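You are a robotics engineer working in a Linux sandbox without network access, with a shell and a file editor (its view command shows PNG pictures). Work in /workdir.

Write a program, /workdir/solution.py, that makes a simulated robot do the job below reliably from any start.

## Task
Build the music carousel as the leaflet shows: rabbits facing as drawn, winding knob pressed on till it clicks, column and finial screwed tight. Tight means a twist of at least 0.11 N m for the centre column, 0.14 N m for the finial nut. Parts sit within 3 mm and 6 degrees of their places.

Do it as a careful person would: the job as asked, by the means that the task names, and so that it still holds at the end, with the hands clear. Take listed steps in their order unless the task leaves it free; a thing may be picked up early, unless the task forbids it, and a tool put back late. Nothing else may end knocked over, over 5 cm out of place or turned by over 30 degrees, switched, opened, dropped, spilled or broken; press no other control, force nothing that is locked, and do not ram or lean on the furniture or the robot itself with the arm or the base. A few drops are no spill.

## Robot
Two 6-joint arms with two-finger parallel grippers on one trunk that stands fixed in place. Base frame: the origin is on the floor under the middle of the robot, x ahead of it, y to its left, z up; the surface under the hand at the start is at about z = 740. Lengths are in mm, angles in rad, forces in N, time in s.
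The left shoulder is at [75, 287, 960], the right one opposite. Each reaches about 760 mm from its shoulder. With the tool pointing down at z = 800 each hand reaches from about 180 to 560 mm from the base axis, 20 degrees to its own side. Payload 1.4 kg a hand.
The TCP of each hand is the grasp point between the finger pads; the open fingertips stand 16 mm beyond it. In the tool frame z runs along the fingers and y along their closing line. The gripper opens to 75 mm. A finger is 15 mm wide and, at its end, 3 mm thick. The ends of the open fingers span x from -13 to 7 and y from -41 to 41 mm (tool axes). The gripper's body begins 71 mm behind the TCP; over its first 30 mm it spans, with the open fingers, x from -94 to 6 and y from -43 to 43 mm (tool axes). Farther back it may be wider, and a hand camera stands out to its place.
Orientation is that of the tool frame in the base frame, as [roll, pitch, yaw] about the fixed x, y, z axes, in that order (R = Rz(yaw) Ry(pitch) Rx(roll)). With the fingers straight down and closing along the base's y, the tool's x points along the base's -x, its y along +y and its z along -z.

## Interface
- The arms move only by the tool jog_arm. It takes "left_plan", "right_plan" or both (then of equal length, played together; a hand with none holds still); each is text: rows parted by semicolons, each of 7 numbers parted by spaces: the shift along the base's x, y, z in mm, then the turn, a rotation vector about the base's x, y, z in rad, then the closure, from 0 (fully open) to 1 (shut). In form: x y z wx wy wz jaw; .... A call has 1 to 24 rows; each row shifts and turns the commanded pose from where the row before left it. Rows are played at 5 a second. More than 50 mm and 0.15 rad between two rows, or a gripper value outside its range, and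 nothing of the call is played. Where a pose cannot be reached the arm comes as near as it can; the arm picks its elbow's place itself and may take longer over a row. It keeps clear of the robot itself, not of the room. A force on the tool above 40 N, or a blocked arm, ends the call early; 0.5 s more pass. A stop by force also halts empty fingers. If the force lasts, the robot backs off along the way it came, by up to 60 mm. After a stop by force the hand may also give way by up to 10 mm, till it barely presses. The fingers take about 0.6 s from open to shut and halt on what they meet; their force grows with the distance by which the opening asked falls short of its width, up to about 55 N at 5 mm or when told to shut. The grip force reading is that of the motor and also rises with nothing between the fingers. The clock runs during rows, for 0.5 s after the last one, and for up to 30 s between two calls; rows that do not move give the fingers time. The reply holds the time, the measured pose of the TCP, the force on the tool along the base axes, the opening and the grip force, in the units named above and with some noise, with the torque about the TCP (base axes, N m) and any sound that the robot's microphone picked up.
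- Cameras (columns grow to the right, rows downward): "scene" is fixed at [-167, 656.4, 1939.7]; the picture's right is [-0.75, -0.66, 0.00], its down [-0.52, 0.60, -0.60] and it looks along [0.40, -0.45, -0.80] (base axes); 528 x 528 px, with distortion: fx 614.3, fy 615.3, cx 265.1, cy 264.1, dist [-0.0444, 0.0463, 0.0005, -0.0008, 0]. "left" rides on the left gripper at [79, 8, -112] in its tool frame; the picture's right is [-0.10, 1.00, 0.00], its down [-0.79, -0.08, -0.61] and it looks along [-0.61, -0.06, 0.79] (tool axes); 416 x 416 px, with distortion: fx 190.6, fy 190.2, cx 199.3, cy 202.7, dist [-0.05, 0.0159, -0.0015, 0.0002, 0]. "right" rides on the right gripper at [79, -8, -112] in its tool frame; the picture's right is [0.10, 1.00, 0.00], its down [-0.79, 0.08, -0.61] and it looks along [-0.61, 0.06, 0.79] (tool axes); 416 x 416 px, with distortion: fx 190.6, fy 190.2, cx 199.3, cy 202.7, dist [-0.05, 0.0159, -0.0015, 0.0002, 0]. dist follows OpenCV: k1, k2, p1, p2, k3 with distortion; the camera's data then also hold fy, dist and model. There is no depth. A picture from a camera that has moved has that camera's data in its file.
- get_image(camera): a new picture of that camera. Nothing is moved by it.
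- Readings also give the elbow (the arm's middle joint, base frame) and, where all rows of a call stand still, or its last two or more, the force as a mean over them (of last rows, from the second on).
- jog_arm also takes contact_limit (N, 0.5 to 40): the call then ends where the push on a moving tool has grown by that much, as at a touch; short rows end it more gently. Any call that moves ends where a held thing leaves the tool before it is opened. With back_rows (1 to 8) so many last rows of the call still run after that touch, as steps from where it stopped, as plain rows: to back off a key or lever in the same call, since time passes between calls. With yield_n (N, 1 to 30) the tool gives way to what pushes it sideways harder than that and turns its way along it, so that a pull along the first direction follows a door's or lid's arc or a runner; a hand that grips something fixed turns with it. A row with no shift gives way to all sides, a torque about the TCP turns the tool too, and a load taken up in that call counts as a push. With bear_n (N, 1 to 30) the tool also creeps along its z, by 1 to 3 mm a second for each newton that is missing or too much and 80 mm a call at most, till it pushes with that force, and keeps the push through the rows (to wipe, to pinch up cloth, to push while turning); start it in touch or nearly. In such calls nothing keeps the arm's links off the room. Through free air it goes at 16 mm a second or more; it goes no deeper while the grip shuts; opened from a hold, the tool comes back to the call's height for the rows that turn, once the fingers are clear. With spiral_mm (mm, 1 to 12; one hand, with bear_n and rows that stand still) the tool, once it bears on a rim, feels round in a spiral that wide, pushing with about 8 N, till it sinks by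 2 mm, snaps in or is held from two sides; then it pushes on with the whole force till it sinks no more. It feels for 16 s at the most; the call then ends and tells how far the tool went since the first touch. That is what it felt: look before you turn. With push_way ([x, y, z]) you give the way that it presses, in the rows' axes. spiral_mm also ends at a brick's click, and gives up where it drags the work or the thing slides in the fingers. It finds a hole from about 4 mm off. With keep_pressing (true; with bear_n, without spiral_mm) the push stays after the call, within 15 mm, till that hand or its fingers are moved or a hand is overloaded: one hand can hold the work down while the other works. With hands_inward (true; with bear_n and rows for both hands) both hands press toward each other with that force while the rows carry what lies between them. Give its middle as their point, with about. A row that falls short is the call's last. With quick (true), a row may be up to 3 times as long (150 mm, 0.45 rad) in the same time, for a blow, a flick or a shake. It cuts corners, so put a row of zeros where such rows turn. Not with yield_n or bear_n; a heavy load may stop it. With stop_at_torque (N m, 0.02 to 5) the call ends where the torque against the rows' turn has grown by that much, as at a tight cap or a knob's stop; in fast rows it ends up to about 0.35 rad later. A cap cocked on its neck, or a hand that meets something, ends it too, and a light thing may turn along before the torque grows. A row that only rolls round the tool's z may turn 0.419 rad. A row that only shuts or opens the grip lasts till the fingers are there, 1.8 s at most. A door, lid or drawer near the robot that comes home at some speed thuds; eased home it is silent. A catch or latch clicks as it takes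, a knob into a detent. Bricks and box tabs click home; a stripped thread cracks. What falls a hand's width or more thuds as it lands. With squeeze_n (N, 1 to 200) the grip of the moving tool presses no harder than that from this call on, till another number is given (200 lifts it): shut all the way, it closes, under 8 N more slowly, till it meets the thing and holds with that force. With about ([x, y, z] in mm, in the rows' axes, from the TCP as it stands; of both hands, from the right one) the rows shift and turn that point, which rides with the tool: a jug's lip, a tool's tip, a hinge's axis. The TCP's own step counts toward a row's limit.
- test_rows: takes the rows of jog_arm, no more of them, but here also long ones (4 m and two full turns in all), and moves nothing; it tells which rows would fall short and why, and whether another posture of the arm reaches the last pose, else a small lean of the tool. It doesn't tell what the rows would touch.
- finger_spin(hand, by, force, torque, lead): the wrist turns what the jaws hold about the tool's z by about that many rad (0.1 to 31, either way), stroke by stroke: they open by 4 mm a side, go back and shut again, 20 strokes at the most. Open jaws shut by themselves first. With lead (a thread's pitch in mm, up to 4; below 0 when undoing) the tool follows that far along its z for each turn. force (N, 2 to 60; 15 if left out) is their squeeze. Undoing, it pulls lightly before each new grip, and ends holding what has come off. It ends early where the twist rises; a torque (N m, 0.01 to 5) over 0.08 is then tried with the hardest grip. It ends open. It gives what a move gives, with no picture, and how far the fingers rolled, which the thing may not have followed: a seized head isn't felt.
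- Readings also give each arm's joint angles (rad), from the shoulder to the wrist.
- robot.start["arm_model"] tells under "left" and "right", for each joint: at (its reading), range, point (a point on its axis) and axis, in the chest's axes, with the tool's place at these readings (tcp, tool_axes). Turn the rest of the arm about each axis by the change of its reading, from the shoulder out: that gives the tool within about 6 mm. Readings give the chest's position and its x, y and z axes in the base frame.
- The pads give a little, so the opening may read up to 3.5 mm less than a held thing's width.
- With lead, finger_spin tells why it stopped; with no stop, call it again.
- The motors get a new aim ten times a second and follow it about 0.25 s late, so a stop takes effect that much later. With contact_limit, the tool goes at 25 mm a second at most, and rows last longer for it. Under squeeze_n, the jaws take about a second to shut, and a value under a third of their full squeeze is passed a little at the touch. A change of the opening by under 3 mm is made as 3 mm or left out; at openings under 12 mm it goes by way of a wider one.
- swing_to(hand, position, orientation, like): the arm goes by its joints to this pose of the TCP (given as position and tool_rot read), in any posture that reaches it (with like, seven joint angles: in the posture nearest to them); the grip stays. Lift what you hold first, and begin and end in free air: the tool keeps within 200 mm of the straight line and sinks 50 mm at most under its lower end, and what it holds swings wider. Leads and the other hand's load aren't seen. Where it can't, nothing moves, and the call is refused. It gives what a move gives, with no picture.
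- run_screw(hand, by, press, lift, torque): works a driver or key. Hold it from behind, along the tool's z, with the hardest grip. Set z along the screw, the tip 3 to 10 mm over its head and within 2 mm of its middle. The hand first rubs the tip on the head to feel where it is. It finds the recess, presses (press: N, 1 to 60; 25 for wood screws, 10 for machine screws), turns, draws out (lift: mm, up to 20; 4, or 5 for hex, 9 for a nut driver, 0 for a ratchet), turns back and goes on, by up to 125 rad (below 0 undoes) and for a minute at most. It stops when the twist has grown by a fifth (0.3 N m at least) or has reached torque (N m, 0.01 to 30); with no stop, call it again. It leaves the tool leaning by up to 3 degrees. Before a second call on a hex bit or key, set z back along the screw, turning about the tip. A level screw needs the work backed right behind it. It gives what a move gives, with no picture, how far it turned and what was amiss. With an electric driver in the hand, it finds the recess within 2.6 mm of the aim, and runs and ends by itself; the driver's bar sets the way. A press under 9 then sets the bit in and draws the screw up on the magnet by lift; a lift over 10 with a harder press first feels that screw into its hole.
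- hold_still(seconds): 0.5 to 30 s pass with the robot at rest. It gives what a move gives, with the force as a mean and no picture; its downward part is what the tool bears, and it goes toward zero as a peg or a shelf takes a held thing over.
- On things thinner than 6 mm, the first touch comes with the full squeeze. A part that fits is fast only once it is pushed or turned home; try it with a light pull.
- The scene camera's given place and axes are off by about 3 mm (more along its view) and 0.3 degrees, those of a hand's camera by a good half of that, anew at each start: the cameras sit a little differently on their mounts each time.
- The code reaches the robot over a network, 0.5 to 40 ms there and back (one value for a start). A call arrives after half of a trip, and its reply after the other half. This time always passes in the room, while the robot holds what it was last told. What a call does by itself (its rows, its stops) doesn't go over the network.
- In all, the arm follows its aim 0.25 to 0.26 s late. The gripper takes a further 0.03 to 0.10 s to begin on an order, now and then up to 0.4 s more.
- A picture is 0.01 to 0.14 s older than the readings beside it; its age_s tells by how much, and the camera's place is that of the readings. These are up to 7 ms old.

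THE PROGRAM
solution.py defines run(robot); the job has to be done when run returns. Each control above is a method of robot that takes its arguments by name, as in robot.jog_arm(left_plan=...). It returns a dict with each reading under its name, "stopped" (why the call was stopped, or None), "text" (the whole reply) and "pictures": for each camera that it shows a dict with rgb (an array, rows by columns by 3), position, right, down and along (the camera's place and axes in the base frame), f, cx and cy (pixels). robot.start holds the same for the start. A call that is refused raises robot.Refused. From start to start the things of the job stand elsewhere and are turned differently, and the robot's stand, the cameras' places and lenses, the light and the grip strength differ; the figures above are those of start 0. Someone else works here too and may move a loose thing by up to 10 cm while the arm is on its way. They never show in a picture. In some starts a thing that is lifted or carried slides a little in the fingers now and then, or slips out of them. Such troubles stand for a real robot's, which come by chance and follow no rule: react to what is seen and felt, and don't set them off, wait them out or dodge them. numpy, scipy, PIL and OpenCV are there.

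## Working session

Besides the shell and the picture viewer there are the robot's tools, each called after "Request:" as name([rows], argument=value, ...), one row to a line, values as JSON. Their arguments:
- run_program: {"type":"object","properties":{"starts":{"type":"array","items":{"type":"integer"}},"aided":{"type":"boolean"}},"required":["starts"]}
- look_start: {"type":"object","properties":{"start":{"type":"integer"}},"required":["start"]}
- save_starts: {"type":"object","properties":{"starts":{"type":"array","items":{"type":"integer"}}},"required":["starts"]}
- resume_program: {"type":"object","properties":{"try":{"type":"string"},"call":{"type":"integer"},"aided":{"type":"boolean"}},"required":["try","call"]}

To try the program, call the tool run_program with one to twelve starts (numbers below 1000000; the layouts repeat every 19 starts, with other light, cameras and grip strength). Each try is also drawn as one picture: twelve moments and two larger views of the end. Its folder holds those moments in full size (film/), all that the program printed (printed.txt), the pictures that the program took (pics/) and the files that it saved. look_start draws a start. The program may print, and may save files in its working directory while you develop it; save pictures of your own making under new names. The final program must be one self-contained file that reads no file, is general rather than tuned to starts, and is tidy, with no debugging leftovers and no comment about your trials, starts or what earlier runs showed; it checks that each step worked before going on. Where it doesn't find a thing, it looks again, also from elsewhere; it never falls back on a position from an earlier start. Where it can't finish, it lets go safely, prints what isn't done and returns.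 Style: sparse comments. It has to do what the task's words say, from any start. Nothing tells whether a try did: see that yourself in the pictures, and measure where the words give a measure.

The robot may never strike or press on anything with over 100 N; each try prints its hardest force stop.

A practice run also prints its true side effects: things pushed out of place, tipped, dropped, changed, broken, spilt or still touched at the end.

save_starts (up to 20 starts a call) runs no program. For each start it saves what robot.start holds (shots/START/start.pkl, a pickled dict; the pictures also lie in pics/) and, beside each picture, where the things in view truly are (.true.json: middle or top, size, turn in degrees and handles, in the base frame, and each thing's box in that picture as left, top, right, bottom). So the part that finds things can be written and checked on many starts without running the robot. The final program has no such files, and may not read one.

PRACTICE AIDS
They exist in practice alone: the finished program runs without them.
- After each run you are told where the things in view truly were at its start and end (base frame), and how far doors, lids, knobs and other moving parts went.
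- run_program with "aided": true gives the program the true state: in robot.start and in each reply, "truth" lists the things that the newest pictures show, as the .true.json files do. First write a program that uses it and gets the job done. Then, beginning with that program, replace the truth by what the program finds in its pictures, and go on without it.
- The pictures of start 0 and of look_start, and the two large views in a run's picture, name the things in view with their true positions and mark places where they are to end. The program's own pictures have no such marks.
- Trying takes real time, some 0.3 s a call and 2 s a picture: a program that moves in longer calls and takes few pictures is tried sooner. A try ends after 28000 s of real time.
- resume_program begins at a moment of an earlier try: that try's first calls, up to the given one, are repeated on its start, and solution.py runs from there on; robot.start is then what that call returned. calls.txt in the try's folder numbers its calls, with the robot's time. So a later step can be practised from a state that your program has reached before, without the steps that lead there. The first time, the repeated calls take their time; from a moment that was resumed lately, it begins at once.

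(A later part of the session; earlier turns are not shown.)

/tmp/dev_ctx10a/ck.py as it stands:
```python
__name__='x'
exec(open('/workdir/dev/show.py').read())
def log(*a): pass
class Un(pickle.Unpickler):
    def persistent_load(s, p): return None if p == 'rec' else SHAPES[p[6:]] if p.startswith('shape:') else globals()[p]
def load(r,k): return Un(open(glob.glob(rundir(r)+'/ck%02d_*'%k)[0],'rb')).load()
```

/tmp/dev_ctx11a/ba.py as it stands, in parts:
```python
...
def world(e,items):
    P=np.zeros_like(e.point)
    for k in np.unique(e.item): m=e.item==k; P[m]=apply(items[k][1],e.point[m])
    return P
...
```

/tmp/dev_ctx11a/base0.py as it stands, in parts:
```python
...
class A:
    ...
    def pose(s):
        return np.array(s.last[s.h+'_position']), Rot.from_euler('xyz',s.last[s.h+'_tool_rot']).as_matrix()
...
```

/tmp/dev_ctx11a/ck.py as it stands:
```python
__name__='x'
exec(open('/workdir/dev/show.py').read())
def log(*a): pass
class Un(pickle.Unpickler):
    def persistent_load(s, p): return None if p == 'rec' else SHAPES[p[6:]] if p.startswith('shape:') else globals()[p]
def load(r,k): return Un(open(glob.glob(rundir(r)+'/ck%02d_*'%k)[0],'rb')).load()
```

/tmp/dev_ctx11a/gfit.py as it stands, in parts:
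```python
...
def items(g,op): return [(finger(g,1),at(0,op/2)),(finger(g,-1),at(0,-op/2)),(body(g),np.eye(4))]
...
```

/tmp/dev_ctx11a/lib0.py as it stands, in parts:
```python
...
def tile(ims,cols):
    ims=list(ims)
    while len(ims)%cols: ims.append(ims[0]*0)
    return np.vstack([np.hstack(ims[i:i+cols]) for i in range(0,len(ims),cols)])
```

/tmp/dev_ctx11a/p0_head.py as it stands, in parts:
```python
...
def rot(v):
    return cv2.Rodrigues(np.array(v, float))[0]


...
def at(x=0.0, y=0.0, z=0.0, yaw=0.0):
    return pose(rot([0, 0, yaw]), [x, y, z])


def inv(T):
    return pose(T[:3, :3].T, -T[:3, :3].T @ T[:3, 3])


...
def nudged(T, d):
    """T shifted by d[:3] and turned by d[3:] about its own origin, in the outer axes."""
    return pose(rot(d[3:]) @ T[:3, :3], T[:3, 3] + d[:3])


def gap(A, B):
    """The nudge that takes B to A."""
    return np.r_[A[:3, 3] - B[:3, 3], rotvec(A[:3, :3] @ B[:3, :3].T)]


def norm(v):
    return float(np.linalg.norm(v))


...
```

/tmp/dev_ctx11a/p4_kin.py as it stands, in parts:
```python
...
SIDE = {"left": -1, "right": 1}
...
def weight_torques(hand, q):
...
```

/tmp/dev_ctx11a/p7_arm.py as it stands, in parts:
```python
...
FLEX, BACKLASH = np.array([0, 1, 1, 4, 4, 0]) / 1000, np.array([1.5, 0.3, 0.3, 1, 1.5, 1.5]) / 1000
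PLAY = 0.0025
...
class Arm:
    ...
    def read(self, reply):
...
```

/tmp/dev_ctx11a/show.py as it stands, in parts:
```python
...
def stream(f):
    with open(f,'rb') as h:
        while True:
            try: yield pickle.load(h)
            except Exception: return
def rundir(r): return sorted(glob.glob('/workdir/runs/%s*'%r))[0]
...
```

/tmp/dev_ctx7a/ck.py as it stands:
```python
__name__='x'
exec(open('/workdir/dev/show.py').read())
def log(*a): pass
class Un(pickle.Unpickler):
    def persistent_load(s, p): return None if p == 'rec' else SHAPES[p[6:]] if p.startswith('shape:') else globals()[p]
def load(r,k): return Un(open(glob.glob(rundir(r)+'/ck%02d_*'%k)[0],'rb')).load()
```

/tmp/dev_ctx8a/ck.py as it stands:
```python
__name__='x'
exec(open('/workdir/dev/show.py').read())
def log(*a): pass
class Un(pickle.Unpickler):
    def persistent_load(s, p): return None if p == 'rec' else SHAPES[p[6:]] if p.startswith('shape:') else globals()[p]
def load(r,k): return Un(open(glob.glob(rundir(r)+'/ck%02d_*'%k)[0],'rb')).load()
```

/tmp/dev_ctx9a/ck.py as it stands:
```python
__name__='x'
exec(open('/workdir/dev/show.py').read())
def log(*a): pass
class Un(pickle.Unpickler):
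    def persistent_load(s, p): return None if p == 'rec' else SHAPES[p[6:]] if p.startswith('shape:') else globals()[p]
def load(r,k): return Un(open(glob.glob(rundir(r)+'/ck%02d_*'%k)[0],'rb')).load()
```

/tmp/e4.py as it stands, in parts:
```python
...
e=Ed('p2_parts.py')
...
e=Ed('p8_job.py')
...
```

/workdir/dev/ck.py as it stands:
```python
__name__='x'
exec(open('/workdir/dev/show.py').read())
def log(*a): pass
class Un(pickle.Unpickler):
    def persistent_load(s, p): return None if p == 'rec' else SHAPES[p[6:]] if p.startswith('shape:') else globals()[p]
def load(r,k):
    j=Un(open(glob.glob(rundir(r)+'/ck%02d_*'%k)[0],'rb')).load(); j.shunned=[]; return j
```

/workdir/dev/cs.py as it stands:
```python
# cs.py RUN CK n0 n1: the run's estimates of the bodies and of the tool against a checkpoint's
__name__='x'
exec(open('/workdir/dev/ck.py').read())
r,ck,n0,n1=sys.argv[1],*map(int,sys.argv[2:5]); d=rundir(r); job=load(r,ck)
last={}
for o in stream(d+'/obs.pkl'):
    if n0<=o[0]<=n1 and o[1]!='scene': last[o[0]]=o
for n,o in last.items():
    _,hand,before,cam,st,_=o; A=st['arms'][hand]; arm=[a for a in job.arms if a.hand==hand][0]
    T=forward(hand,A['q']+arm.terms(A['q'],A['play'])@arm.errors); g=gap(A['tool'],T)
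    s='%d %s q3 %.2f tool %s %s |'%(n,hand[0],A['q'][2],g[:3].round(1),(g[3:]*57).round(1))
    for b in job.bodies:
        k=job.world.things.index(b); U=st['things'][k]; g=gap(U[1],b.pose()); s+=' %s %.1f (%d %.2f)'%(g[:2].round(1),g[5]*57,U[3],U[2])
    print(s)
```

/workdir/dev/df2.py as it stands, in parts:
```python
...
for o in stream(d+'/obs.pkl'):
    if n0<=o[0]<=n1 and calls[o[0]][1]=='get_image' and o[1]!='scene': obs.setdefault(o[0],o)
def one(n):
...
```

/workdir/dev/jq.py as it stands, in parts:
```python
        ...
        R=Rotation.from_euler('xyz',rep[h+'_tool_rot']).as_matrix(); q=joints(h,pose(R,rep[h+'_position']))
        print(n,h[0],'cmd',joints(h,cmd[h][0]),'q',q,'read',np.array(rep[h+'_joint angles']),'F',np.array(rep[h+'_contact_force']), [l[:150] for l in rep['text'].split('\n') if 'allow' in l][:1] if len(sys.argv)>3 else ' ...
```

```bash
cd /workdir && python dev/cs.py 031_start125 4 90 125; python dev/df2.py 031_start125 4 5 122 | cut -c1-160
```

```text
91 l q3 1.48 tool [ 0.1  0.1 -0. ] [-0.   0.1 -0. ] | [0.2 0.3] 0.0 (493 0.76) [0.1 0. ] -0.0 (111 0.93) [-0.1  0.1] -0.0 (177 0.93)
95 l q3 1.50 tool [-0.3  0.1 -0.2] [0.  0.1 0. ] | [0.2 0.1] 0.0 (530 0.71) [ 0.1 -0. ] -0.0 (110 0.90) [-0.1  0. ] -0.0 (174 0.89)
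98 l q3 1.52 tool [-0.3  0.3 -0.2] [ 0.   0.1 -0. ] | [ 0.1 -0. ] 0.0 (576 0.73) [ 0. -0.] -0.0 (112 0.87) [-0.1  0. ] -0.0 (147 0.88)
102 l q3 1.47 tool [0. 0. 0.] [0. 0. 0.] | [0. 0.] 0.0 (479 0.78) [0. 0.] 0.0 (112 0.94) [0. 0.] 0.0 (167 0.95)
104 l q3 0.81 tool [ 4.  10.4  1. ] [ 0.3 -1.   1.4] | [ 0.1 -0.2] 0.0 (0 0.00) [ 0.  -0.2] 0.0 (412 0.79) [ 0.1 -0.2] 0.0 (17 0.85)
107 l q3 0.93 tool [ 3.5 10.   1.1] [ 0.1 -0.9  1.3] | [-0.1 -0.2] 0.0 (0 0.00) [-0.3 -0.2] 0.0 (314 0.84) [ 0.  -0.2] 0.0 (26 0.86)
109 l q3 0.91 tool [ 3.5 10.1  1.2] [ 0.1 -0.8  1.2] | [-0.2 -0.2] 0.0 (0 0.00) [-0.5 -0.2] 0.0 (300 0.84) [-0.1 -0.2] 0.0 (26 0.89)
111 l q3 0.88 tool [ 3.8 10.4  1. ] [ 0.1 -0.9  1.1] | [-0.3 -0.3] 0.0 (0 0.00) [-0.6 -0.2] 0.0 (195 0.96) [-0.2 -0.2] 0.0 (36 0.93)
113 l q3 1.33 tool [0.  0.9 0.5] [ 0.1  0.4 -0.3] | [-4.6 -0.6] 0.0 (112 0.27) [-0.5 -0.5] 0.0 (95 0.86) [-0.1 -0.4] 0.0 (171 0.93)
117 l q3 1.40 tool [-0.7  0.   0.2] [ 0.1  0.3 -0.2] | [-5.6 -1. ] 0.2 (117 0.35) [-0.4 -0.5] 0.0 (111 0.90) [-0.  -0.5] 0.0 (162 0.92)
121 l q3 1.46 tool [-0.9 -1.   0.7] [-0.   0.1 -0.1] | [-5.8 -1.1] 0.2 (118 0.07) [-0.4 -0.6] 0.0 (100 0.74) [-0.  -0.5] 0.0 (177 0.88)
6 l       q [-0.54  0.31  1.59  0.87  0.01 -0.01] | [-0.1  0.6  1.3] rot [0.1 0.2 0. ] [(340, 0.01), (136, 0.99), (234, 0.93)]
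8 l       q [-0.67  0.21  1.87  0.61 -0.38 -0.55] | [-0.1 -1.1  0.4] rot [ 0.1  0.5 -0.1] [(198, 0.01), (98, 0.99), (124, 0.97)]
10 l       q [-0.42  0.31  1.79  0.7   0.26  0.52] | [ 0.3  0.7 -0.3] rot [ 0.  -0.2 -0. ] [(390, 0.0), (96, 0.93), (219, 0.89)]
12 l       q [-0.36  1.15  0.66  1.26 -0.08 -0.45] | [ 6.9 14.9  0.3] rot [-0.1 -0.3  0.9] [(0, 0.0), (234, 0.96), (7, 0.91)]
16 l       q [-0.38  1.17  0.82  1.09 -0.08 -0.46] | [ 4.6 11.1  0.4] rot [ 0.2 -0.1  0.8] [(0, 0.0), (121, 0.73), (3, 0.94)]
20 l       q [-0.39  1.16  0.81  1.1  -0.1  -0.47] | [ 4.3 11.5  0.4] rot [-0.  -0.1  0.7] [(0, 0.0), (140, 0.82), (3, 0.94)]
22 l       q [-0.39  1.16  0.81  1.09 -0.1  -0.47] | [ 4.3 11.3  1. ] rot [-0.  -0.2  0.8] [(0, 0.0), (141, 0.8), (3, 0.98)]
24 l       q [-0.39  1.16  0.82  1.09 -0.11 -0.47] | [ 4.2 11.2  1.1] rot [ 0.  -0.2  0.7] [(0, 0.0), (136, 0.82), (2, 0.97)]
30 l       q [-0.73  0.38  1.91  0.78 -0.21 -0.86] | [-0.3 -0.2  0.4] rot [-0.1  0.4  0. ] [(574, 0.77), (92, 0.97), (120, 0.91)]
32 l       q [-0.26  0.54  1.68  1.01 -0.03  0.38] | [0.3 1.7 0.8] rot [-0.3 -0.   0. ] [(297, 0.94), (155, 0.97), (119, 0.85)]
35 l       q [-0.27  0.64  1.76  0.84 -0.02  0.38] | [0.5 2.3 0.3] rot [-0.4 -0.   0.1] [(237, 0.91), (121, 0.96), (90, 0.87)]
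38 l       q [-0.27  0.63  1.77  0.84 -0.02  0.38] | [0.7 2.2 0.4] rot [-0.3 -0.   0.1] [(239, 0.91), (124, 0.96), (87, 0.87)]
40 l       q [-0.27  0.63  1.77  0.84 -0.02  0.37] | [0.5 2.3 0.2] rot [-0.3  0.   0.1] [(240, 0.89), (124, 0.96), (86, 0.86)]
42 l movem q [-0.27  0.59  1.75  0.9  -0.02  0.37] | [0.9 2.2 0.4] rot [-0.3 -0.1  0.1] [(270, 0.92), (123, 0.95), (101, 0.85)]
44 l movem q [-0.8   0.64  1.63  0.98 -0.03 -0.44] | [ 0.7 -0.7 -0.3] rot [-0.1  0.1 -0. ] [(391, 0.78), (116, 0.95), (226, 0.92)]
48 l movem q [-0.79  0.67  1.64  0.93 -0.04 -0.44] | [ 1.  -0.5 -0.3] rot [-0.1  0.   0.1] [(457, 0.69), (119, 0.91), (201, 0.91)]
50 l movem q [-0.79  0.68  1.66  0.89 -0.04 -0.44] | [ 0.8 -0.5 -0.4] rot [-0.1  0.1  0. ] [(441, 0.65), (113, 0.89), (195, 0.92)]
54 l       q [-0.79  0.6   1.6   1.03 -0.04 -0.44] | [ 0.4 -0.  -0.4] rot [-0.1  0.   0.1] [(419, 0.79), (119, 0.97), (232, 0.91)]
56 l       q [0.19 0.62 1.7  0.83 0.07 0.83] | [0.7 4.1 1.4] rot [-0.3 -0.   0. ] [(95, 0.8), (234, 0.94), (72, 0.94)]
60 l       q [0.17 0.7  1.77 0.69 0.07 0.82] | [1.2 4.5 1.1] rot [-0.3 -0.1  0.1] [(96, 0.79), (312, 0.9), (63, 0.81)]
62 l       q [0.18 0.7  1.77 0.68 0.07 0.82] | [1.1 4.5 1.1] rot [-0.2 -0.1  0.1] [(94, 0.81), (332, 0.9), (64, 0.82)]
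64 l large q [0.17 0.65 1.75 0.75 0.07 0.82] | [1.  4.7 1.2] rot [-0.3 -0.1  0. ] [(107, 0.81), (280, 0.91), (69, 0.8)]
66 l large q [-0.88  0.76  1.21  1.14 -0.09 -0.52] | [-0.9 -0.5  0. ] rot [-0.1  0.1 -0. ] [(482, 0.78), (86, 0.96), (259, 0.96)]
70 l large q [-0.85  0.77  1.24  1.09 -0.08 -0.5 ] | [-1.  -0.4 -0.4] rot [-0.1  0.1  0. ] [(505, 0.82), (75, 0.94), (262, 0.95)]
73 l large q [-0.85  0.77  1.24  1.09 -0.08 -0.51] | [-0.9 -0.3 -0.1] rot [-0.   0.1  0. ] [(507, 0.81), (75, 0.93), (262, 0.96)]
76 l large q [-0.85  0.86  1.36  0.88 -0.08 -0.5 ] | [-0.4 -0.4  0.2] rot [-0.1 -0.1  0. ] [(789, 0.7), (25, 0.77), (211, 0.92)]
80 l       q [-0.85  0.8   1.29  1.   -0.08 -0.5 ] | [-0.6 -0.4  0.1] rot [-0.1  0.1 -0. ] [(587, 0.81), (49, 0.89), (260, 0.94)]
82 l       q [-0.04  0.63  1.69  0.91 -0.02  0.33] | [0.3 3.4 1. ] rot [-0.3 -0.1  0.1] [(59, 0.95), (215, 0.93), (77, 0.91)]
85 l       q [-0.05  0.72  1.75  0.77 -0.02  0.33] | [0.8 3.5 0.8] rot [-0.3 -0.1  0.1] [(20, 0.99), (164, 0.95), (59, 0.88)]
87 l       q [-0.05  0.72  1.75  0.76 -0.02  0.33] | [0.7 3.6 0.4] rot [-0.3 -0.1  0.1] [(20, 0.94), (177, 0.95), (58, 0.88)]
89 l small q [-0.05  0.68  1.73  0.83 -0.02  0.33] | [1.  3.5 0.8] rot [-0.3 -0.2  0.1] [(39, 0.98), (184, 0.93), (64, 0.9)]
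91 l small q [-0.79  0.73  1.48  1.02 -0.02 -0.7 ] | [-0.  -0.3 -0.3] rot [-0.  0.  0.] [(495, 0.78), (111, 0.93), (175, 0.94)]
95 l small q [-0.78  0.76  1.5   0.97 -0.02 -0.69] | [-0.4 -0.3 -0.4] rot [-0.   0.1  0. ] [(529, 0.72), (109, 0.9), (173, 0.9)]
98 l small q [-0.78  0.79  1.52  0.92 -0.02 -0.69] | [-0.6  0.  -0.3] rot [-0.   0.1 -0. ] [(574, 0.73), (112, 0.87), (148, 0.89)]
102 l       q [-0.78  0.72  1.47  1.05 -0.02 -0.69] | [-0.  -0.  -0.1] rot [ 0. -0.  0.] [(478, 0.78), (112, 0.94), (167, 0.95)]
104 l       q [0.09 1.09 0.81 1.11 0.1  0.45] | [ 7.  11.4  0.9] rot [-0.2 -0.4  0.8] [(0, 0.0), (407, 0.83), (20, 0.98)]
107 l       q [0.07 1.12 0.93 0.98 0.1  0.46] | [ 5.7 10.7  1.1] rot [-0.2 -0.4  0.8] [(0, 0.0), (276, 0.87), (30, 0.9)]
109 l       q [0.07 1.12 0.91 0.99 0.1  0.46] | [ 5.7 10.7  1.1] rot [-0.1 -0.4  0.8] [(0, 0.0), (301, 0.85), (28, 0.92)]
111 l deck  q [0.07 1.11 0.88 1.05 0.1  0.46] | [ 5.7 11.2  0.3] rot [-0.2 -0.2  0.8] [(0, 0.0), (258, 0.94), (37, 0.95)]
113 l deck  q [-0.89  0.66  1.33  1.06 -0.17 -0.76] | [-0.7 -1.1 -0.3] rot [ 0.   0.2 -0. ] [(112, 0.18), (99, 0.94), (173, 0.95)]
117 l deck  q [-0.88  0.67  1.4   0.98 -0.18 -0.79] | [-1.  -1.3 -0.8] rot [ 0.1  0.2 -0.1] [(116, 0.17), (113, 0.95), (163, 0.93)]
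121 l deck  q [-0.89  0.66  1.46  0.91 -0.18 -0.78] | [-0.5 -1.6 -0.1] rot [ 0.1 -0.1 -0.1] [(119, 0.22), (101, 0.75), (177, 0.88)]
```

```bash
cd /workdir && python dev/show.py 031_start125 1.6 2 0 102 113 117 121
```

```text
[102, 113, 117, 121]
```

View /workdir/v/a.png

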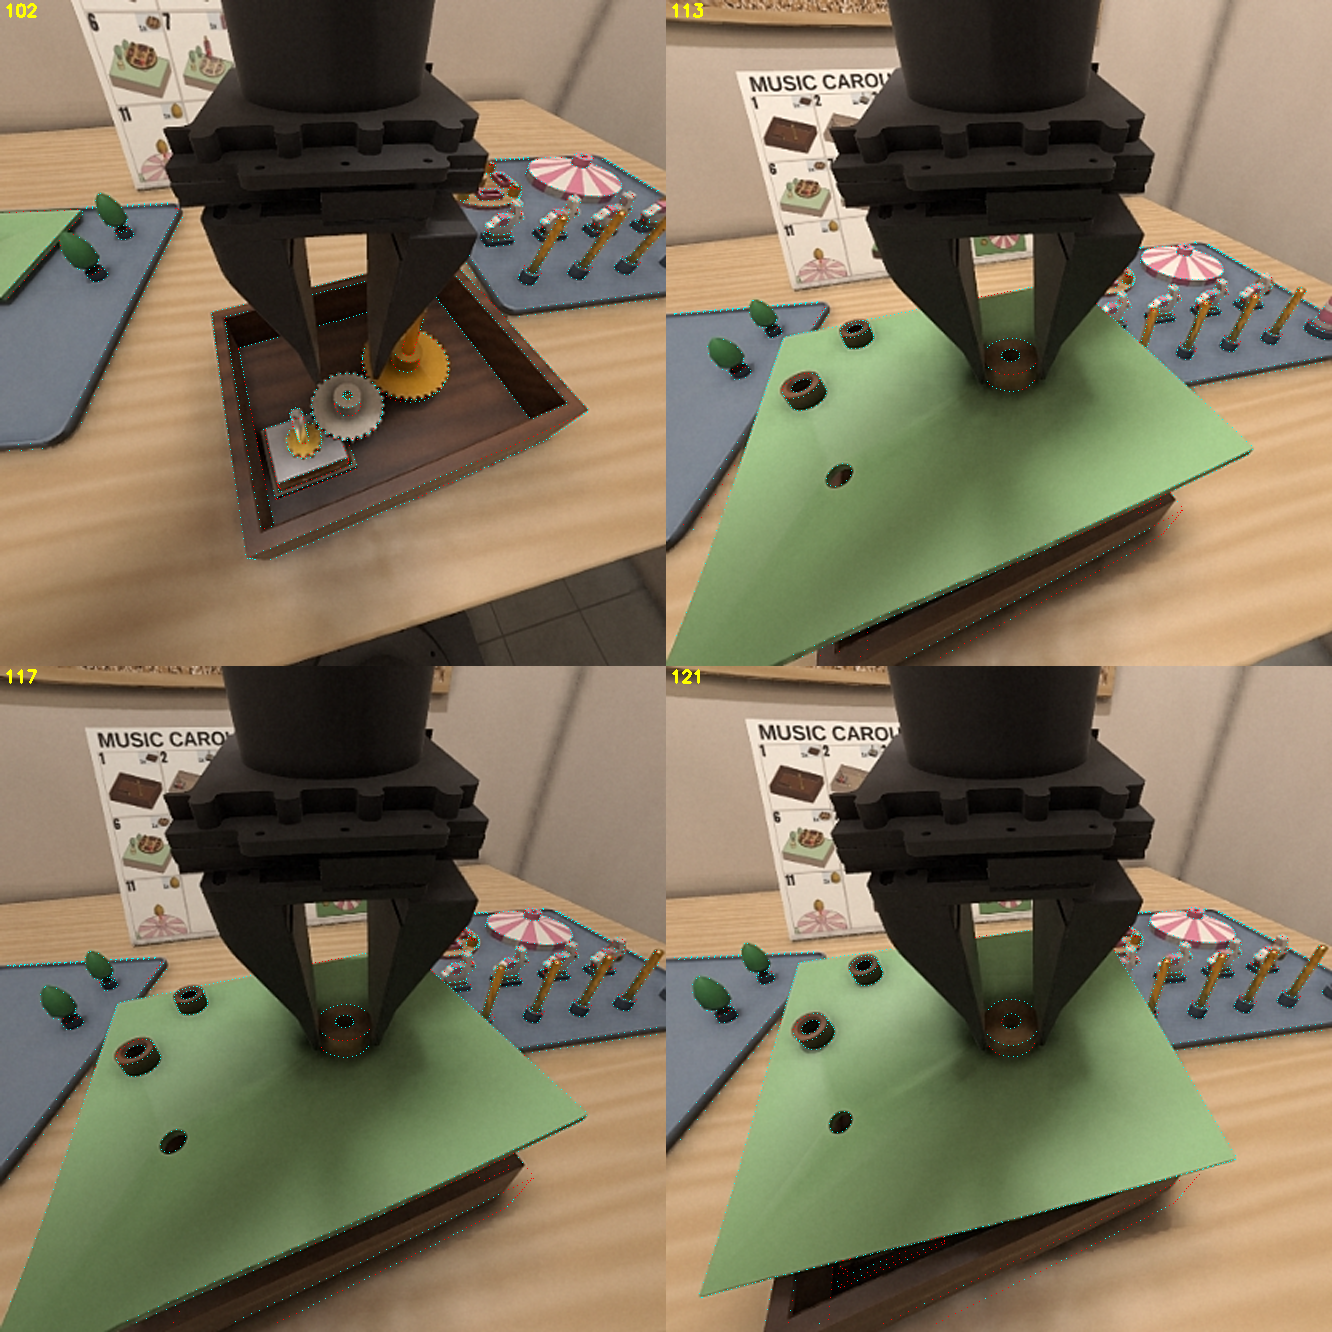

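```bash
cd /workdir && python dev/cs.py 031_start125 4 121 292 | cut -c1-110 | awk 'NR%2==1'; sed -n '/step 4 /,/step 5 /p' runs/031_start125/log.txt | grep -E "TROUBLE|check|located|placed|way" | cut -c1-170
```

```text
121 l q3 1.46 tool [-0.9 -1.   0.7] [-0.   0.1 -0.1] | [-5.8 -1.1] 0.2 (118 0.07) [-0.4 -0.6] 0.0 (100 0.74) [
130 l q3 1.10 tool [-0.1 -0.1  0.7] [0.  0.  0.1] | [-6.7 -1.5] 0.1 (0 0.00) [-0.1 -0.7] 0.0 (138 0.96) [ 0.6 
138 l q3 1.10 tool [-1.1 -0.9  0.3] [ 0.1 -0.  -0.1] | [-10.8   0.4] -1.4 (97 0.23) [ 0.2 -2.1] -0.1 (139 0.96
144 l q3 1.17 tool [-1.8 -1.5  0.1] [ 0.1 -0.1 -0.3] | [-15.3  -0.2] -1.0 (182 0.49) [ 0.3 -3.1] -0.2 (143 0.9
151 l q3 1.13 tool [-1.4 -1.6  0.3] [-0.  -0.1 -0. ] | [-15.4  -1.9] -1.0 (13 0.01) [ 0.2 -2.6] -0.2 (136 0.96
159 l q3 1.13 tool [-1.6 -1.5  0. ] [ 0.1 -0.1 -0.1] | [-19.   10.4] -3.0 (180 0.49) [ 0.3 -3.4] -0.3 (134 0.9
166 l q3 1.22 tool [-2.1 -2.2  0.3] [-0.  -0.1 -0.3] | [-19.5  10.2] -2.9 (105 0.21) [ 0.3 -3.6] -0.3 (130 0.9
174 l q3 1.20 tool [-1.6 -1.9  0.1] [-0.  -0.1 -0.1] | [-19.5  10.2] -2.9 (0 0.00) [ 0.2 -3.6] -0.3 (133 0.96)
181 l q3 1.18 tool [-2.3 -2.7  0.2] [-0.1 -0.1 -0.3] | [-20.5  10.4] -3.2 (90 0.44) [ 0.2 -3.8] -0.3 (133 0.96
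187 l q3 1.25 tool [-2.1 -2.4  0.2] [-0.  -0.1 -0.1] | [-20.7  10.3] -3.4 (131 0.34) [ 0.2 -3.8] -0.3 (146 0.9
195 l q3 1.18 tool [-2.5 -2.7  0.3] [-0.  -0.1 -0.3] | [-20.7  10.3] -3.4 (0 0.00) [ 0.2 -3.9] -0.3 (132 0.98)
202 l q3 0.52 tool [5.8 0.4 1.4] [-0.  -1.4  0.6] | [-20.7  10.2] -3.4 (0 0.00) [ -0.8 -12.9] -1.7 (179 0.77) 
210 l q3 0.44 tool [ 6.   1.4 -0.2] [ 0.1 -1.4  1.1] | [-20.9  10.3] -3.4 (0 0.00) [ -2.4 -12.9] -1.1 (209 0.8
217 l q3 0.49 tool [ 5.1  1.  -0.5] [-0.  -1.2  1.4] | [-21.   10.4] -3.4 (0 0.00) [ -3.4 -13. ] -0.8 (270 0.8
223 l q3 0.46 tool [ 4.8  1.1 -0.9] [-0.1 -1.1  1.5] | [-21.1  10.4] -3.4 (0 0.00) [ -4.5 -13.1] -0.6 (301 0.7
232 l q3 1.74 tool [-3.  -4.7  1.7] [-0.2  0.5 -0.8] | [-2.2 -2.2] 0.1 (0 0.00) [ -3.2 -10.7] -0.7 (189 0.88) 
236 l q3 1.76 tool [-1.6 -3.1  1.4] [-0.1  0.2 -0. ] | [-2.3 -2. ] 0.1 (96 0.65) [-2.9 -8.9] -0.3 (369 0.91) [
243 l q3 0.99 tool [1.  0.5 1.1] [-0.2 -0.4  0.6] | [-2.5 -2.1] 0.1 (0 0.00) [-2.8 -9. ] -0.3 (271 0.88) [-3.5
251 l q3 0.97 tool [ 1.6 -0.7  1.3] [-0.4 -0.5  0.5] | [-2.6 -2.2] 0.1 (0 0.00) [-2.7 -9. ] -0.2 (270 0.86) [-
255 l q3 0.95 tool [ 1.5 -0.7  0.9] [-0.3 -0.5  0.5] | [-2.7 -2.3] 0.1 (0 0.00) [-2.8 -8.9] -0.2 (216 0.92) [-
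260 l q3 1.38 tool [-1.9 -3.8 -2.8] [-0.2 -0.  -0.6] | [-3.8 -2.8] -0.6 (93 0.45) [-2.5 -8.4] -0.3 (72 0.77) [
265 l q3 1.44 tool [-1.7 -4.3 -1.9] [-0.2 -0.2 -0.7] | [-4.3 -3.1] -0.5 (104 0.06) [-2.4 -8.2] -0.4 (74 0.90) 
272 l q3 1.03 tool [-2.1 -4.  -2.1] [-0.4  0.1 -0.7] | [-4.4 -3.2] -0.5 (0 0.00) [-2.4 -8.1] -0.4 (12 0.86) [-
280 l q3 1.03 tool [-2.1 -3.5 -2. ] [-0.3  0.1 -0.6] | [-4.5 -3.2] -0.5 (0 0.00) [-2.4 -8.1] -0.4 (5 0.86) [-4
287 l q3 1.07 tool [-3.  -2.9 -0.2] [-0.2  0.2 -0.1] | [-3.1 -3.4] -0.4 (35 0.51) [-2.3 -8.2] -0.4 (0 0.00) [-
[102 160s] way deck 1.48 left [14.   0.1  1.1  0.9  0.9  0.1  0.5] [14.  -0.9  0.7  1.5  0.7 -0.2 -0.7]
[199 312s] TROUBLE the deck doesn't go in
[228 369s] check case 411.22 27.06
[228 369s] located case [340.88 -19.41] -81.53 393.31 342.67
[228 369s] check base tray 742.83 341.79
[228 369s] check top tray 865.8 787.99
[236 388s] way deck 1.64 left [14.4  0.1  1.1  0.9  0.9  0.2  0.7] [14.  -0.9  0.7  1.5  0.7 -0.1 -0.5]
[287 478s] placed deck [ 0.86  0.26 -1.25 -0.44  0.04  0.4 ] 0.88 387.21 -0.37
```

```bash
cd /workdir && cat dev/tr.py; python - <<'E'
__name__='x'
exec(open('/workdir/dev/ck.py').read())
for c in stream('runs/029_start30/calls.pkl'):
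    if c[0]==30 or c[0]==0:
        for t in c[3].get('truth',[])[:20]: print({k:v for k,v in t.items() if k!='box'})
        print()
    if c[0]>30: break
E
```

```text
# tr.py RUN word a-b : truth against the estimate for things whose name holds the word
__name__='x'
exec(open('/workdir/dev/show.py').read())
d=rundir(sys.argv[1]); words=sys.argv[2].split(','); a,b=map(int,sys.argv[3].split('-'))
obs={o[0]:o for o in stream(d+'/obs.pkl') if a<=o[0]<=b}
for c in stream(d+'/calls.pkl'):
    if c[0] in obs and c[3].get('truth'):
        tr=c[3]['truth']; tr=tr['things'] if isinstance(tr,dict) else tr
        for w in words:
            for t in tr:
                if w.replace('_',' ') in t['name']:
                    E=[(k,T,s) for k,T,s,_ in obs[c[0]][4]['things'] if w.replace('_',' ') in k]
                    k,T,s=min(E,key=lambda e:norm(apply(e[1],SHAPES[e[0]].ball[0])-t['centre']))
                    print(c[0],t['name'],np.round(t['centre']).astype(int),'yaw',t.get('yaw'),'tilt',t.get('tilt'),'| est-true',apply(T,SHAPES[k].ball[0])-t['centre'],'yaw %.1f tilt %.1f seen %.2f'%(yaw_of(T)/DEG,lean(T)/DEG,s))
{'name': 'music box case', 'centre': [529.0, 20.0, 785.0], 'size': [190.0, 150.0, 90.0], 'yaw': -87.0, 'tilt': 0, 'foot_top_z': [740.0, 830.0]}
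{'name': 'clockwork movement', 'centre': [377.0, 226.0, 773.0], 'size': [42.0, 34.0, 57.0], 'yaw': -99.0, 'tilt': 0, 'foot_top_z': [745.0, 802.0]}
{'name': 'small gear', 'centre': [394.0, 300.0, 752.0], 'size': [41.0, 41.0, 15.0], 'yaw': -99.0, 'tilt': 0, 'foot_top_z': [745.0, 760.0]}
{'name': 'large gear', 'centre': [411.0, 383.0, 752.0], 'size': [54.0, 54.0, 15.0], 'yaw': -99.0, 'tilt': 0, 'foot_top_z': [745.0, 760.0]}
{'name': 'carousel deck', 'centre': [565.0, 364.0, 756.0], 'size': [190.0, 150.0, 22.0], 'yaw': -99.0, 'tilt': 0, 'foot_top_z': [745.0, 767.0]}
{'name': 'carousel turntable', 'centre': [589.0, -236.0, 754.0], 'size': [112.0, 112.0, 18.0], 'yaw': -93.0, 'tilt': 0, 'foot_top_z': [745.0, 763.0]}
{'name': 'little tree', 'centre': [502.0, 212.0, 769.0], 'size': [23.0, 23.0, 49.0], 'yaw': -99.0, 'tilt': 0, 'foot_top_z': [745.0, 794.0]}
{'name': 'little tree', 'centre': [571.0, 202.0, 769.0], 'size': [23.0, 23.0, 49.0], 'yaw': -99.0, 'tilt': 0, 'foot_top_z': [745.0, 794.0]}
{'name': 'wooden rabbit', 'centre': [471.0, -199.0, 768.0], 'size': [37.0, 10.0, 46.0], 'yaw': -93.0, 'tilt': 0, 'foot_top_z': [745.0, 791.0]}
{'name': 'brass pole', 'centre': [406.0, -196.0, 779.0], 'size': [8.0, 8.0, 68.0], 'yaw': -93.0, 'tilt': 0, 'foot_top_z': [745.0, 813.0]}
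{'name': 'wooden rabbit', 'centre': [467.0, -264.0, 768.0], 'size': [37.0, 10.0, 46.0], 'yaw': -93.0, 'tilt': 0, 'foot_top_z': [745.0, 791.0]}
{'name': 'brass pole', 'centre': [403.0, -251.0, 779.0], 'size': [8.0, 8.0, 68.0], 'yaw': -93.0, 'tilt': 0, 'foot_top_z': [745.0, 813.0]}
{'name': 'wooden rabbit', 'centre': [464.0, -329.0, 768.0], 'size': [37.0, 10.0, 46.0], 'yaw': -93.0, 'tilt': 0, 'foot_top_z': [745.0, 791.0]}
{'name': 'brass pole', 'centre': [400.0, -306.0, 779.0], 'size': [8.0, 8.0, 68.0], 'yaw': -93.0, 'tilt': 0, 'foot_top_z': [745.0, 813.0]}
{'name': 'wooden rabbit', 'centre': [461.0, -394.0, 768.0], 'size': [37.0, 10.0, 46.0], 'yaw': -93.0, 'tilt': 0, 'foot_top_z': [745.0, 791.0]}
{'name': 'brass pole', 'centre': [397.0, -361.0, 779.0], 'size': [8.0, 8.0, 68.0], 'yaw': -93.0, 'tilt': 0, 'foot_top_z': [745.0, 813.0]}

{'name': 'music box case', 'centre': [326.0, -13.0, 785.0], 'size': [190.0, 150.0, 90.0], 'yaw': -82.0, 'tilt': 0, 'foot_top_z': [740.0, 830.0]}
{'name': 'clockwork movement', 'centre': [377.0, 226.0, 773.0], 'size': [42.0, 34.0, 57.0], 'yaw': -99.0, 'tilt': 0, 'foot_top_z': [745.0, 802.0]}
{'name': 'small gear', 'centre': [394.0, 300.0, 752.0], 'size': [41.0, 41.0, 15.0], 'yaw': -99.0, 'tilt': 0, 'foot_top_z': [745.0, 760.0]}
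{'name': 'large gear', 'centre': [411.0, 383.0, 752.0], 'size': [54.0, 54.0, 15.0], 'yaw': -99.0, 'tilt': 0, 'foot_top_z': [745.0, 760.0]}
{'name': 'carousel deck', 'centre': [565.0, 364.0, 756.0], 'size': [190.0, 150.0, 22.0], 'yaw': -99.0, 'tilt': 0, 'foot_top_z': [745.0, 767.0]}
{'name': 'carousel turntable', 'centre': [589.0, -236.0, 754.0], 'size': [112.0, 112.0, 18.0], 'yaw': -93.0, 'tilt': 0, 'foot_top_z': [745.0, 763.0]}
{'name': 'little tree', 'centre': [502.0, 212.0, 769.0], 'size': [23.0, 23.0, 49.0], 'yaw': -99.0, 'tilt': 0, 'foot_top_z': [745.0, 794.0]}
{'name': 'little tree', 'centre': [571.0, 202.0, 769.0], 'size': [23.0, 23.0, 49.0], 'yaw': -99.0, 'tilt': 0, 'foot_top_z': [745.0, 794.0]}
{'name': 'wooden rabbit', 'centre': [471.0, -199.0, 768.0], 'size': [37.0, 10.0, 46.0], 'yaw': -93.0, 'tilt': 0, 'foot_top_z': [745.0, 791.0]}
{'name': 'brass pole', 'centre': [406.0, -196.0, 779.0], 'size': [8.0, 8.0, 68.0], 'yaw': -93.0, 'tilt': 0, 'foot_top_z': [745.0, 813.0]}
{'name': 'wooden rabbit', 'centre': [467.0, -264.0, 768.0], 'size': [37.0, 10.0, 46.0], 'yaw': -93.0, 'tilt': 0, 'foot_top_z': [745.0, 791.0]}
{'name': 'brass pole', 'centre': [403.0, -251.0, 779.0], 'size': [8.0, 8.0, 68.0], 'yaw': -93.0, 'tilt': 0, 'foot_top_z': [745.0, 813.0]}
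{'name': 'wooden rabbit', 'centre': [464.0, -329.0, 768.0], 'size': [37.0, 10.0, 46.0], 'yaw': -93.0, 'tilt': 0, 'foot_top_z': [745.0, 791.0]}
{'name': 'brass pole', 'centre': [400.0, -306.0, 779.0], 'size': [8.0, 8.0, 68.0], 'yaw': -93.0, 'tilt': 0, 'foot_top_z': [745.0, 813.0]}
{'name': 'wooden rabbit', 'centre': [461.0, -394.0, 768.0], 'size': [37.0, 10.0, 46.0], 'yaw': -93.0, 'tilt': 0, 'foot_top_z': [745.0, 791.0]}
{'name': 'brass pole', 'centre': [397.0, -361.0, 779.0], 'size': [8.0, 8.0, 68.0], 'yaw': -93.0, 'tilt': 0, 'foot_top_z': [745.0, 813.0]}
```

```bash
cd /workdir && cat > dev/kd.py <<'E'
# kd.py RUN CK n1: free camera fits (against each body alone where well seen) saved for kinematic regression
__name__='x'
exec(open('/workdir/dev/ck.py').read())
from multiprocessing import Pool
r,n0,n1=sys.argv[1],int(sys.argv[2]),int(sys.argv[3]); d=rundir(r); job=load(r,1)
calls={c[0]:c for c in stream(d+'/calls.pkl') if n0<=c[0]<=n1}; obs={}
for o in stream(d+'/obs.pkl'):
    if n0<=o[0]<=n1 and calls[o[0]][1]=='get_image' and o[1]!='scene': obs[o[0]]=o
out=[]
for n,o in obs.items():
    _,hand,before,cam,st,_=o; A=st['arms'][hand]
    rel={b.kind:(inv(cam)@st['things'][job.world.things.index(b)][1],)+tuple(st['things'][job.world.things.index(b)][2:]) for b in job.bodies}
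    out.append(dict(n=n,hand=hand,q=A['q'],play=A['play'],rel=rel,mount=A['mount'],cam=cam,held=A['held'],errors=A['errors'],raw=calls[n][3].get(hand+'_joint angles')))
pickle.dump(out,open('/tmp/kd_%s.pkl'%r,'wb'))
for o in out[::4]: print(o['n'],o['hand'][0],o['q'].round(3),o['raw'],(o['errors'][:6]+o['errors'][6:12]).round(3)*1000)
E
python dev/kd.py 031_start125 5 125
```

```text
6 l [-0.54  0.31  1.59  0.87  0.01 -0.01] None [-23. -34.  37. -88.   4.   8.]
16 l [-0.39  1.17  0.82  1.09 -0.08 -0.46] None [  25.  -59.   42. -107.   19.   45.]
30 l [-0.73  0.38  1.91  0.78 -0.21 -0.86] None [  17.  -72.   55. -101.   26.   49.]
40 l [-0.27  0.63  1.77  0.84 -0.02  0.38] None [  26.  -68.   58. -112.   25.   57.]
50 l [-0.79  0.69  1.66  0.89 -0.04 -0.44] None [   8.  -62.   59. -110.   25.   40.]
62 l [0.18 0.7  1.77 0.69 0.07 0.82] None [  25.  -56.   41. -102.   27.   52.]
73 l [-0.85  0.77  1.24  1.09 -0.08 -0.51] None [   8.  -53.   42. -101.   25.   38.]
85 l [-0.05  0.72  1.75  0.77 -0.02  0.33] None [  19.  -52.   39. -102.   26.   46.]
95 l [-0.78  0.76  1.5   0.97 -0.02 -0.69] None [   7.  -50.   42. -103.   23.   36.]
107 l [0.07 1.11 0.93 0.98 0.1  0.46] None [  26.  -50.   38. -113.   21.   32.]
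117 l [-0.88  0.67  1.4   0.98 -0.18 -0.79] None [  7. -50.  43. -97.  25.  39.]
```

```bash
cd /workdir && cat > dev/kr.py <<'E'
# kr.py RUN... : kinematic regression on the relative poses of the runs' pictures
__name__='x'
exec(open('/workdir/dev/ck.py').read())
from scipy.optimize import least_squares
def data(r,hand,upto):
    d=rundir(r); job=load(r,1); n1=int(glob.glob(d+'/ck01_*')[0].split('_')[-1][:-4]); n2=min([int(f.split('_')[-1][:-4]) for f in glob.glob(d+'/ck%02d_*'%upto)]+[9999]); obs={}
    for o in stream(d+'/obs.pkl'):
        if o[0]>n2: break
        if o[1]==hand: obs[o[0]]=o
    out=[]
    for n,o in obs.items():
        _,h,_,cam,st,_=o; A=st['arms'][h]; c=[]
        for i,b in enumerate(job.bodies):
            _,T,seen,shown=st['things'][job.world.things.index(b)]
            if seen>0.6 and (i or n>=n1): c.append((shown*seen/norm(T[:3,3]-cam[:3,3]),i,T,shown))
        if c and max(c,key=lambda x:x[0])[3]>130:
            _,i,T,_=max(c,key=lambda x:x[0])
            if out and out[-1]['i']==i and norm(out[-1]['q']-A['q'])<0.06: continue
            out.append(dict(n=n,q=A['q'],play=A['play'],i=i,T=T,rel=inv(T)@cam,mount=A['mount'],e=A['errors']))
    return out
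def chain2(hand,q,geo):
    T=at(60,-300*SIDE[hand],960.0)
    for j,(angle,k,link) in enumerate(zip(q,(2,1,1,1,0,2),([20,0,0],[0,0,264],[-60,0,245],[0,0,74],[0,0,0],[44,0,166.3]))):
        T=T@pose(rot(geo[j,3:]),geo[j,:3])@pose(rot(np.eye(3)[k]*angle),np.zeros(3))@at(*link)
    return T
EX={'none':(0,),'sin':(12,),'gain':(6,),'geo':(36,),'sin2':(24,),'cross':(36,),'base':(6,)}
def fit(hand,D,ex):
    ne=EX[ex][0]; T0={o['i']:o['T'] for o in D}; M0=D[-1]['mount']; qm=np.mean([o['q'] for o in D],0)
    sig=np.r_[[30,30,.03]*3,[1.5]*3,[.004]*3,[.05]*6,FLEX+1e-6,BACKLASH,{'geo':np.tile([2,2,2,.01,.01,.01],6),'base':[3,3,3,.02,.02,.02]}.get(ex,[.02]*ne)]
    tq=[weight_torques(hand,o['q']) for o in D]
    def res(z,full=False):
        x=z*sig; B=[at(*x[3*i:3*i+2])@T0[i]@at(yaw=x[3*i+2]) if i in T0 else None for i in range(3)]; M=nudged(M0,x[9:15]); e=x[33:]; R=[]
        for o,t in zip(D,tq):
            q=o['q']; a=q+x[15:21]+t*x[21:27]-o['play']*(x[27:33]+[PLAY,0,0,0,0,0]); geo=np.zeros((6,6))
            if ex in('sin','sin2'): a=a+e[:6]*np.sin(q)+e[6:12]*np.cos(q)
            if ex=='sin2': a=a+e[12:18]*np.sin(2*q)+e[18:24]*np.cos(2*q)
            if ex=='gain': a=a+e*(q-qm)
            if ex=='cross': a=a+e.reshape(6,6)@(q-qm)
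            if ex=='geo': geo=e.reshape(6,6)
            if ex=='base': geo[0]=e
            g=gap(B[o['i']]@o['rel']@at(0,0,130),chain2(hand,a,geo)@M@at(0,0,130)); H=rot([0,0,-q[0]]); R.append(np.r_[H@g[:3],H@g[3:]*150])
        return np.array(R) if full else np.r_[np.ravel(R)/0.5,z]
    s=least_squares(res,np.zeros(len(sig)),loss='soft_l1',f_scale=3,max_nfev=8); return s.x*sig,res(s.x,True)
if __name__=='x' and len(sys.argv)>2:
    for r in sys.argv[2:]:
        for hand,upto in (('left',9),):
            D=data(r,hand,upto)
            if len(D)<10: continue
            for ex in sys.argv[1].split(','):
                x,R=fit(hand,D,ex); print(r,hand,len(D),ex,'rms',np.sqrt((R**2).mean(0)).round(2),(x[15:21]*1000).round(),(x[33:]*1000).round() if ex in('gain','sin','base') else '',flush=True)
                if os.environ.get('V'):
                    for o,g in zip(D,R): print('  ',o['n'],o['i'],o['q'].round(2),o['play'].round(0)[[0,4]],g.round(1))
E
time python dev/kr.py none,gain,sin,base,geo 033_start144 033_start133
```

```text
033_start144 left 49 none rms [3.92 3.23 1.79 0.44 0.62 1.06] [ 13.  -9.   9. -94.  29.  55.] 
033_start144 left 49 gain rms [3.54 3.25 1.72 0.43 0.67 1.02] [ 11.  -7.   7. -92.  29.  53.] [-3.  7.  6. -5. -1.  2.]
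033_start144 left 49 sin rms [3.18 3.2  1.64 0.43 0.66 1.02] [  8. -10.   9. -83.  25.  48.] [ -3.   5.   5. -14.  -1.   2.   2.  -7.  -4.  -1.   4.   7.]
033_start144 left 49 base rms [3.96 3.91 1.72 0.54 0.93 1.2 ] [ -1.   4. -16. -76.  26.  35.] [-137.   96. -643.    0.    0.   -0.]
033_start144 left 49 geo rms [3.63 2.85 1.55 0.41 0.65 0.92] [ 11.  -8.   7. -82.  22.  47.] 
033_start133 left 263 none rms [0.64 0.81 1.11 0.92 0.66 0.32] [ -1.  13. -14.  35. -22.  39.] 
033_start133 left 263 gain rms [0.75 0.59 1.   0.88 0.48 0.28] [  1.  10.  -2.  30. -21.  40.] [-1.  1. -7.  0.  1.  1.]
033_start133 left 263 sin rms [0.67 0.83 0.97 0.91 0.48 0.47] [  1.  10.   1.  28. -19.  37.] [-1.  1. -9.  4.  1.  2.  0. -0.  4.  0. -3.  4.]
033_start133 left 263 base rms [0.69 0.85 1.15 0.46 0.65 0.31] [ -1.  20. -11.  33. -18.  39.] [-12.   5. 112.  -1.  -9.  -0.]
033_start133 left 263 geo rms [0.61 0.55 1.09 0.6  0.64 0.28] [  1.  18. -14.  31. -14.  36.] 
real	1m45.924s
user	1m51.030s
sys	0m0.151s
```

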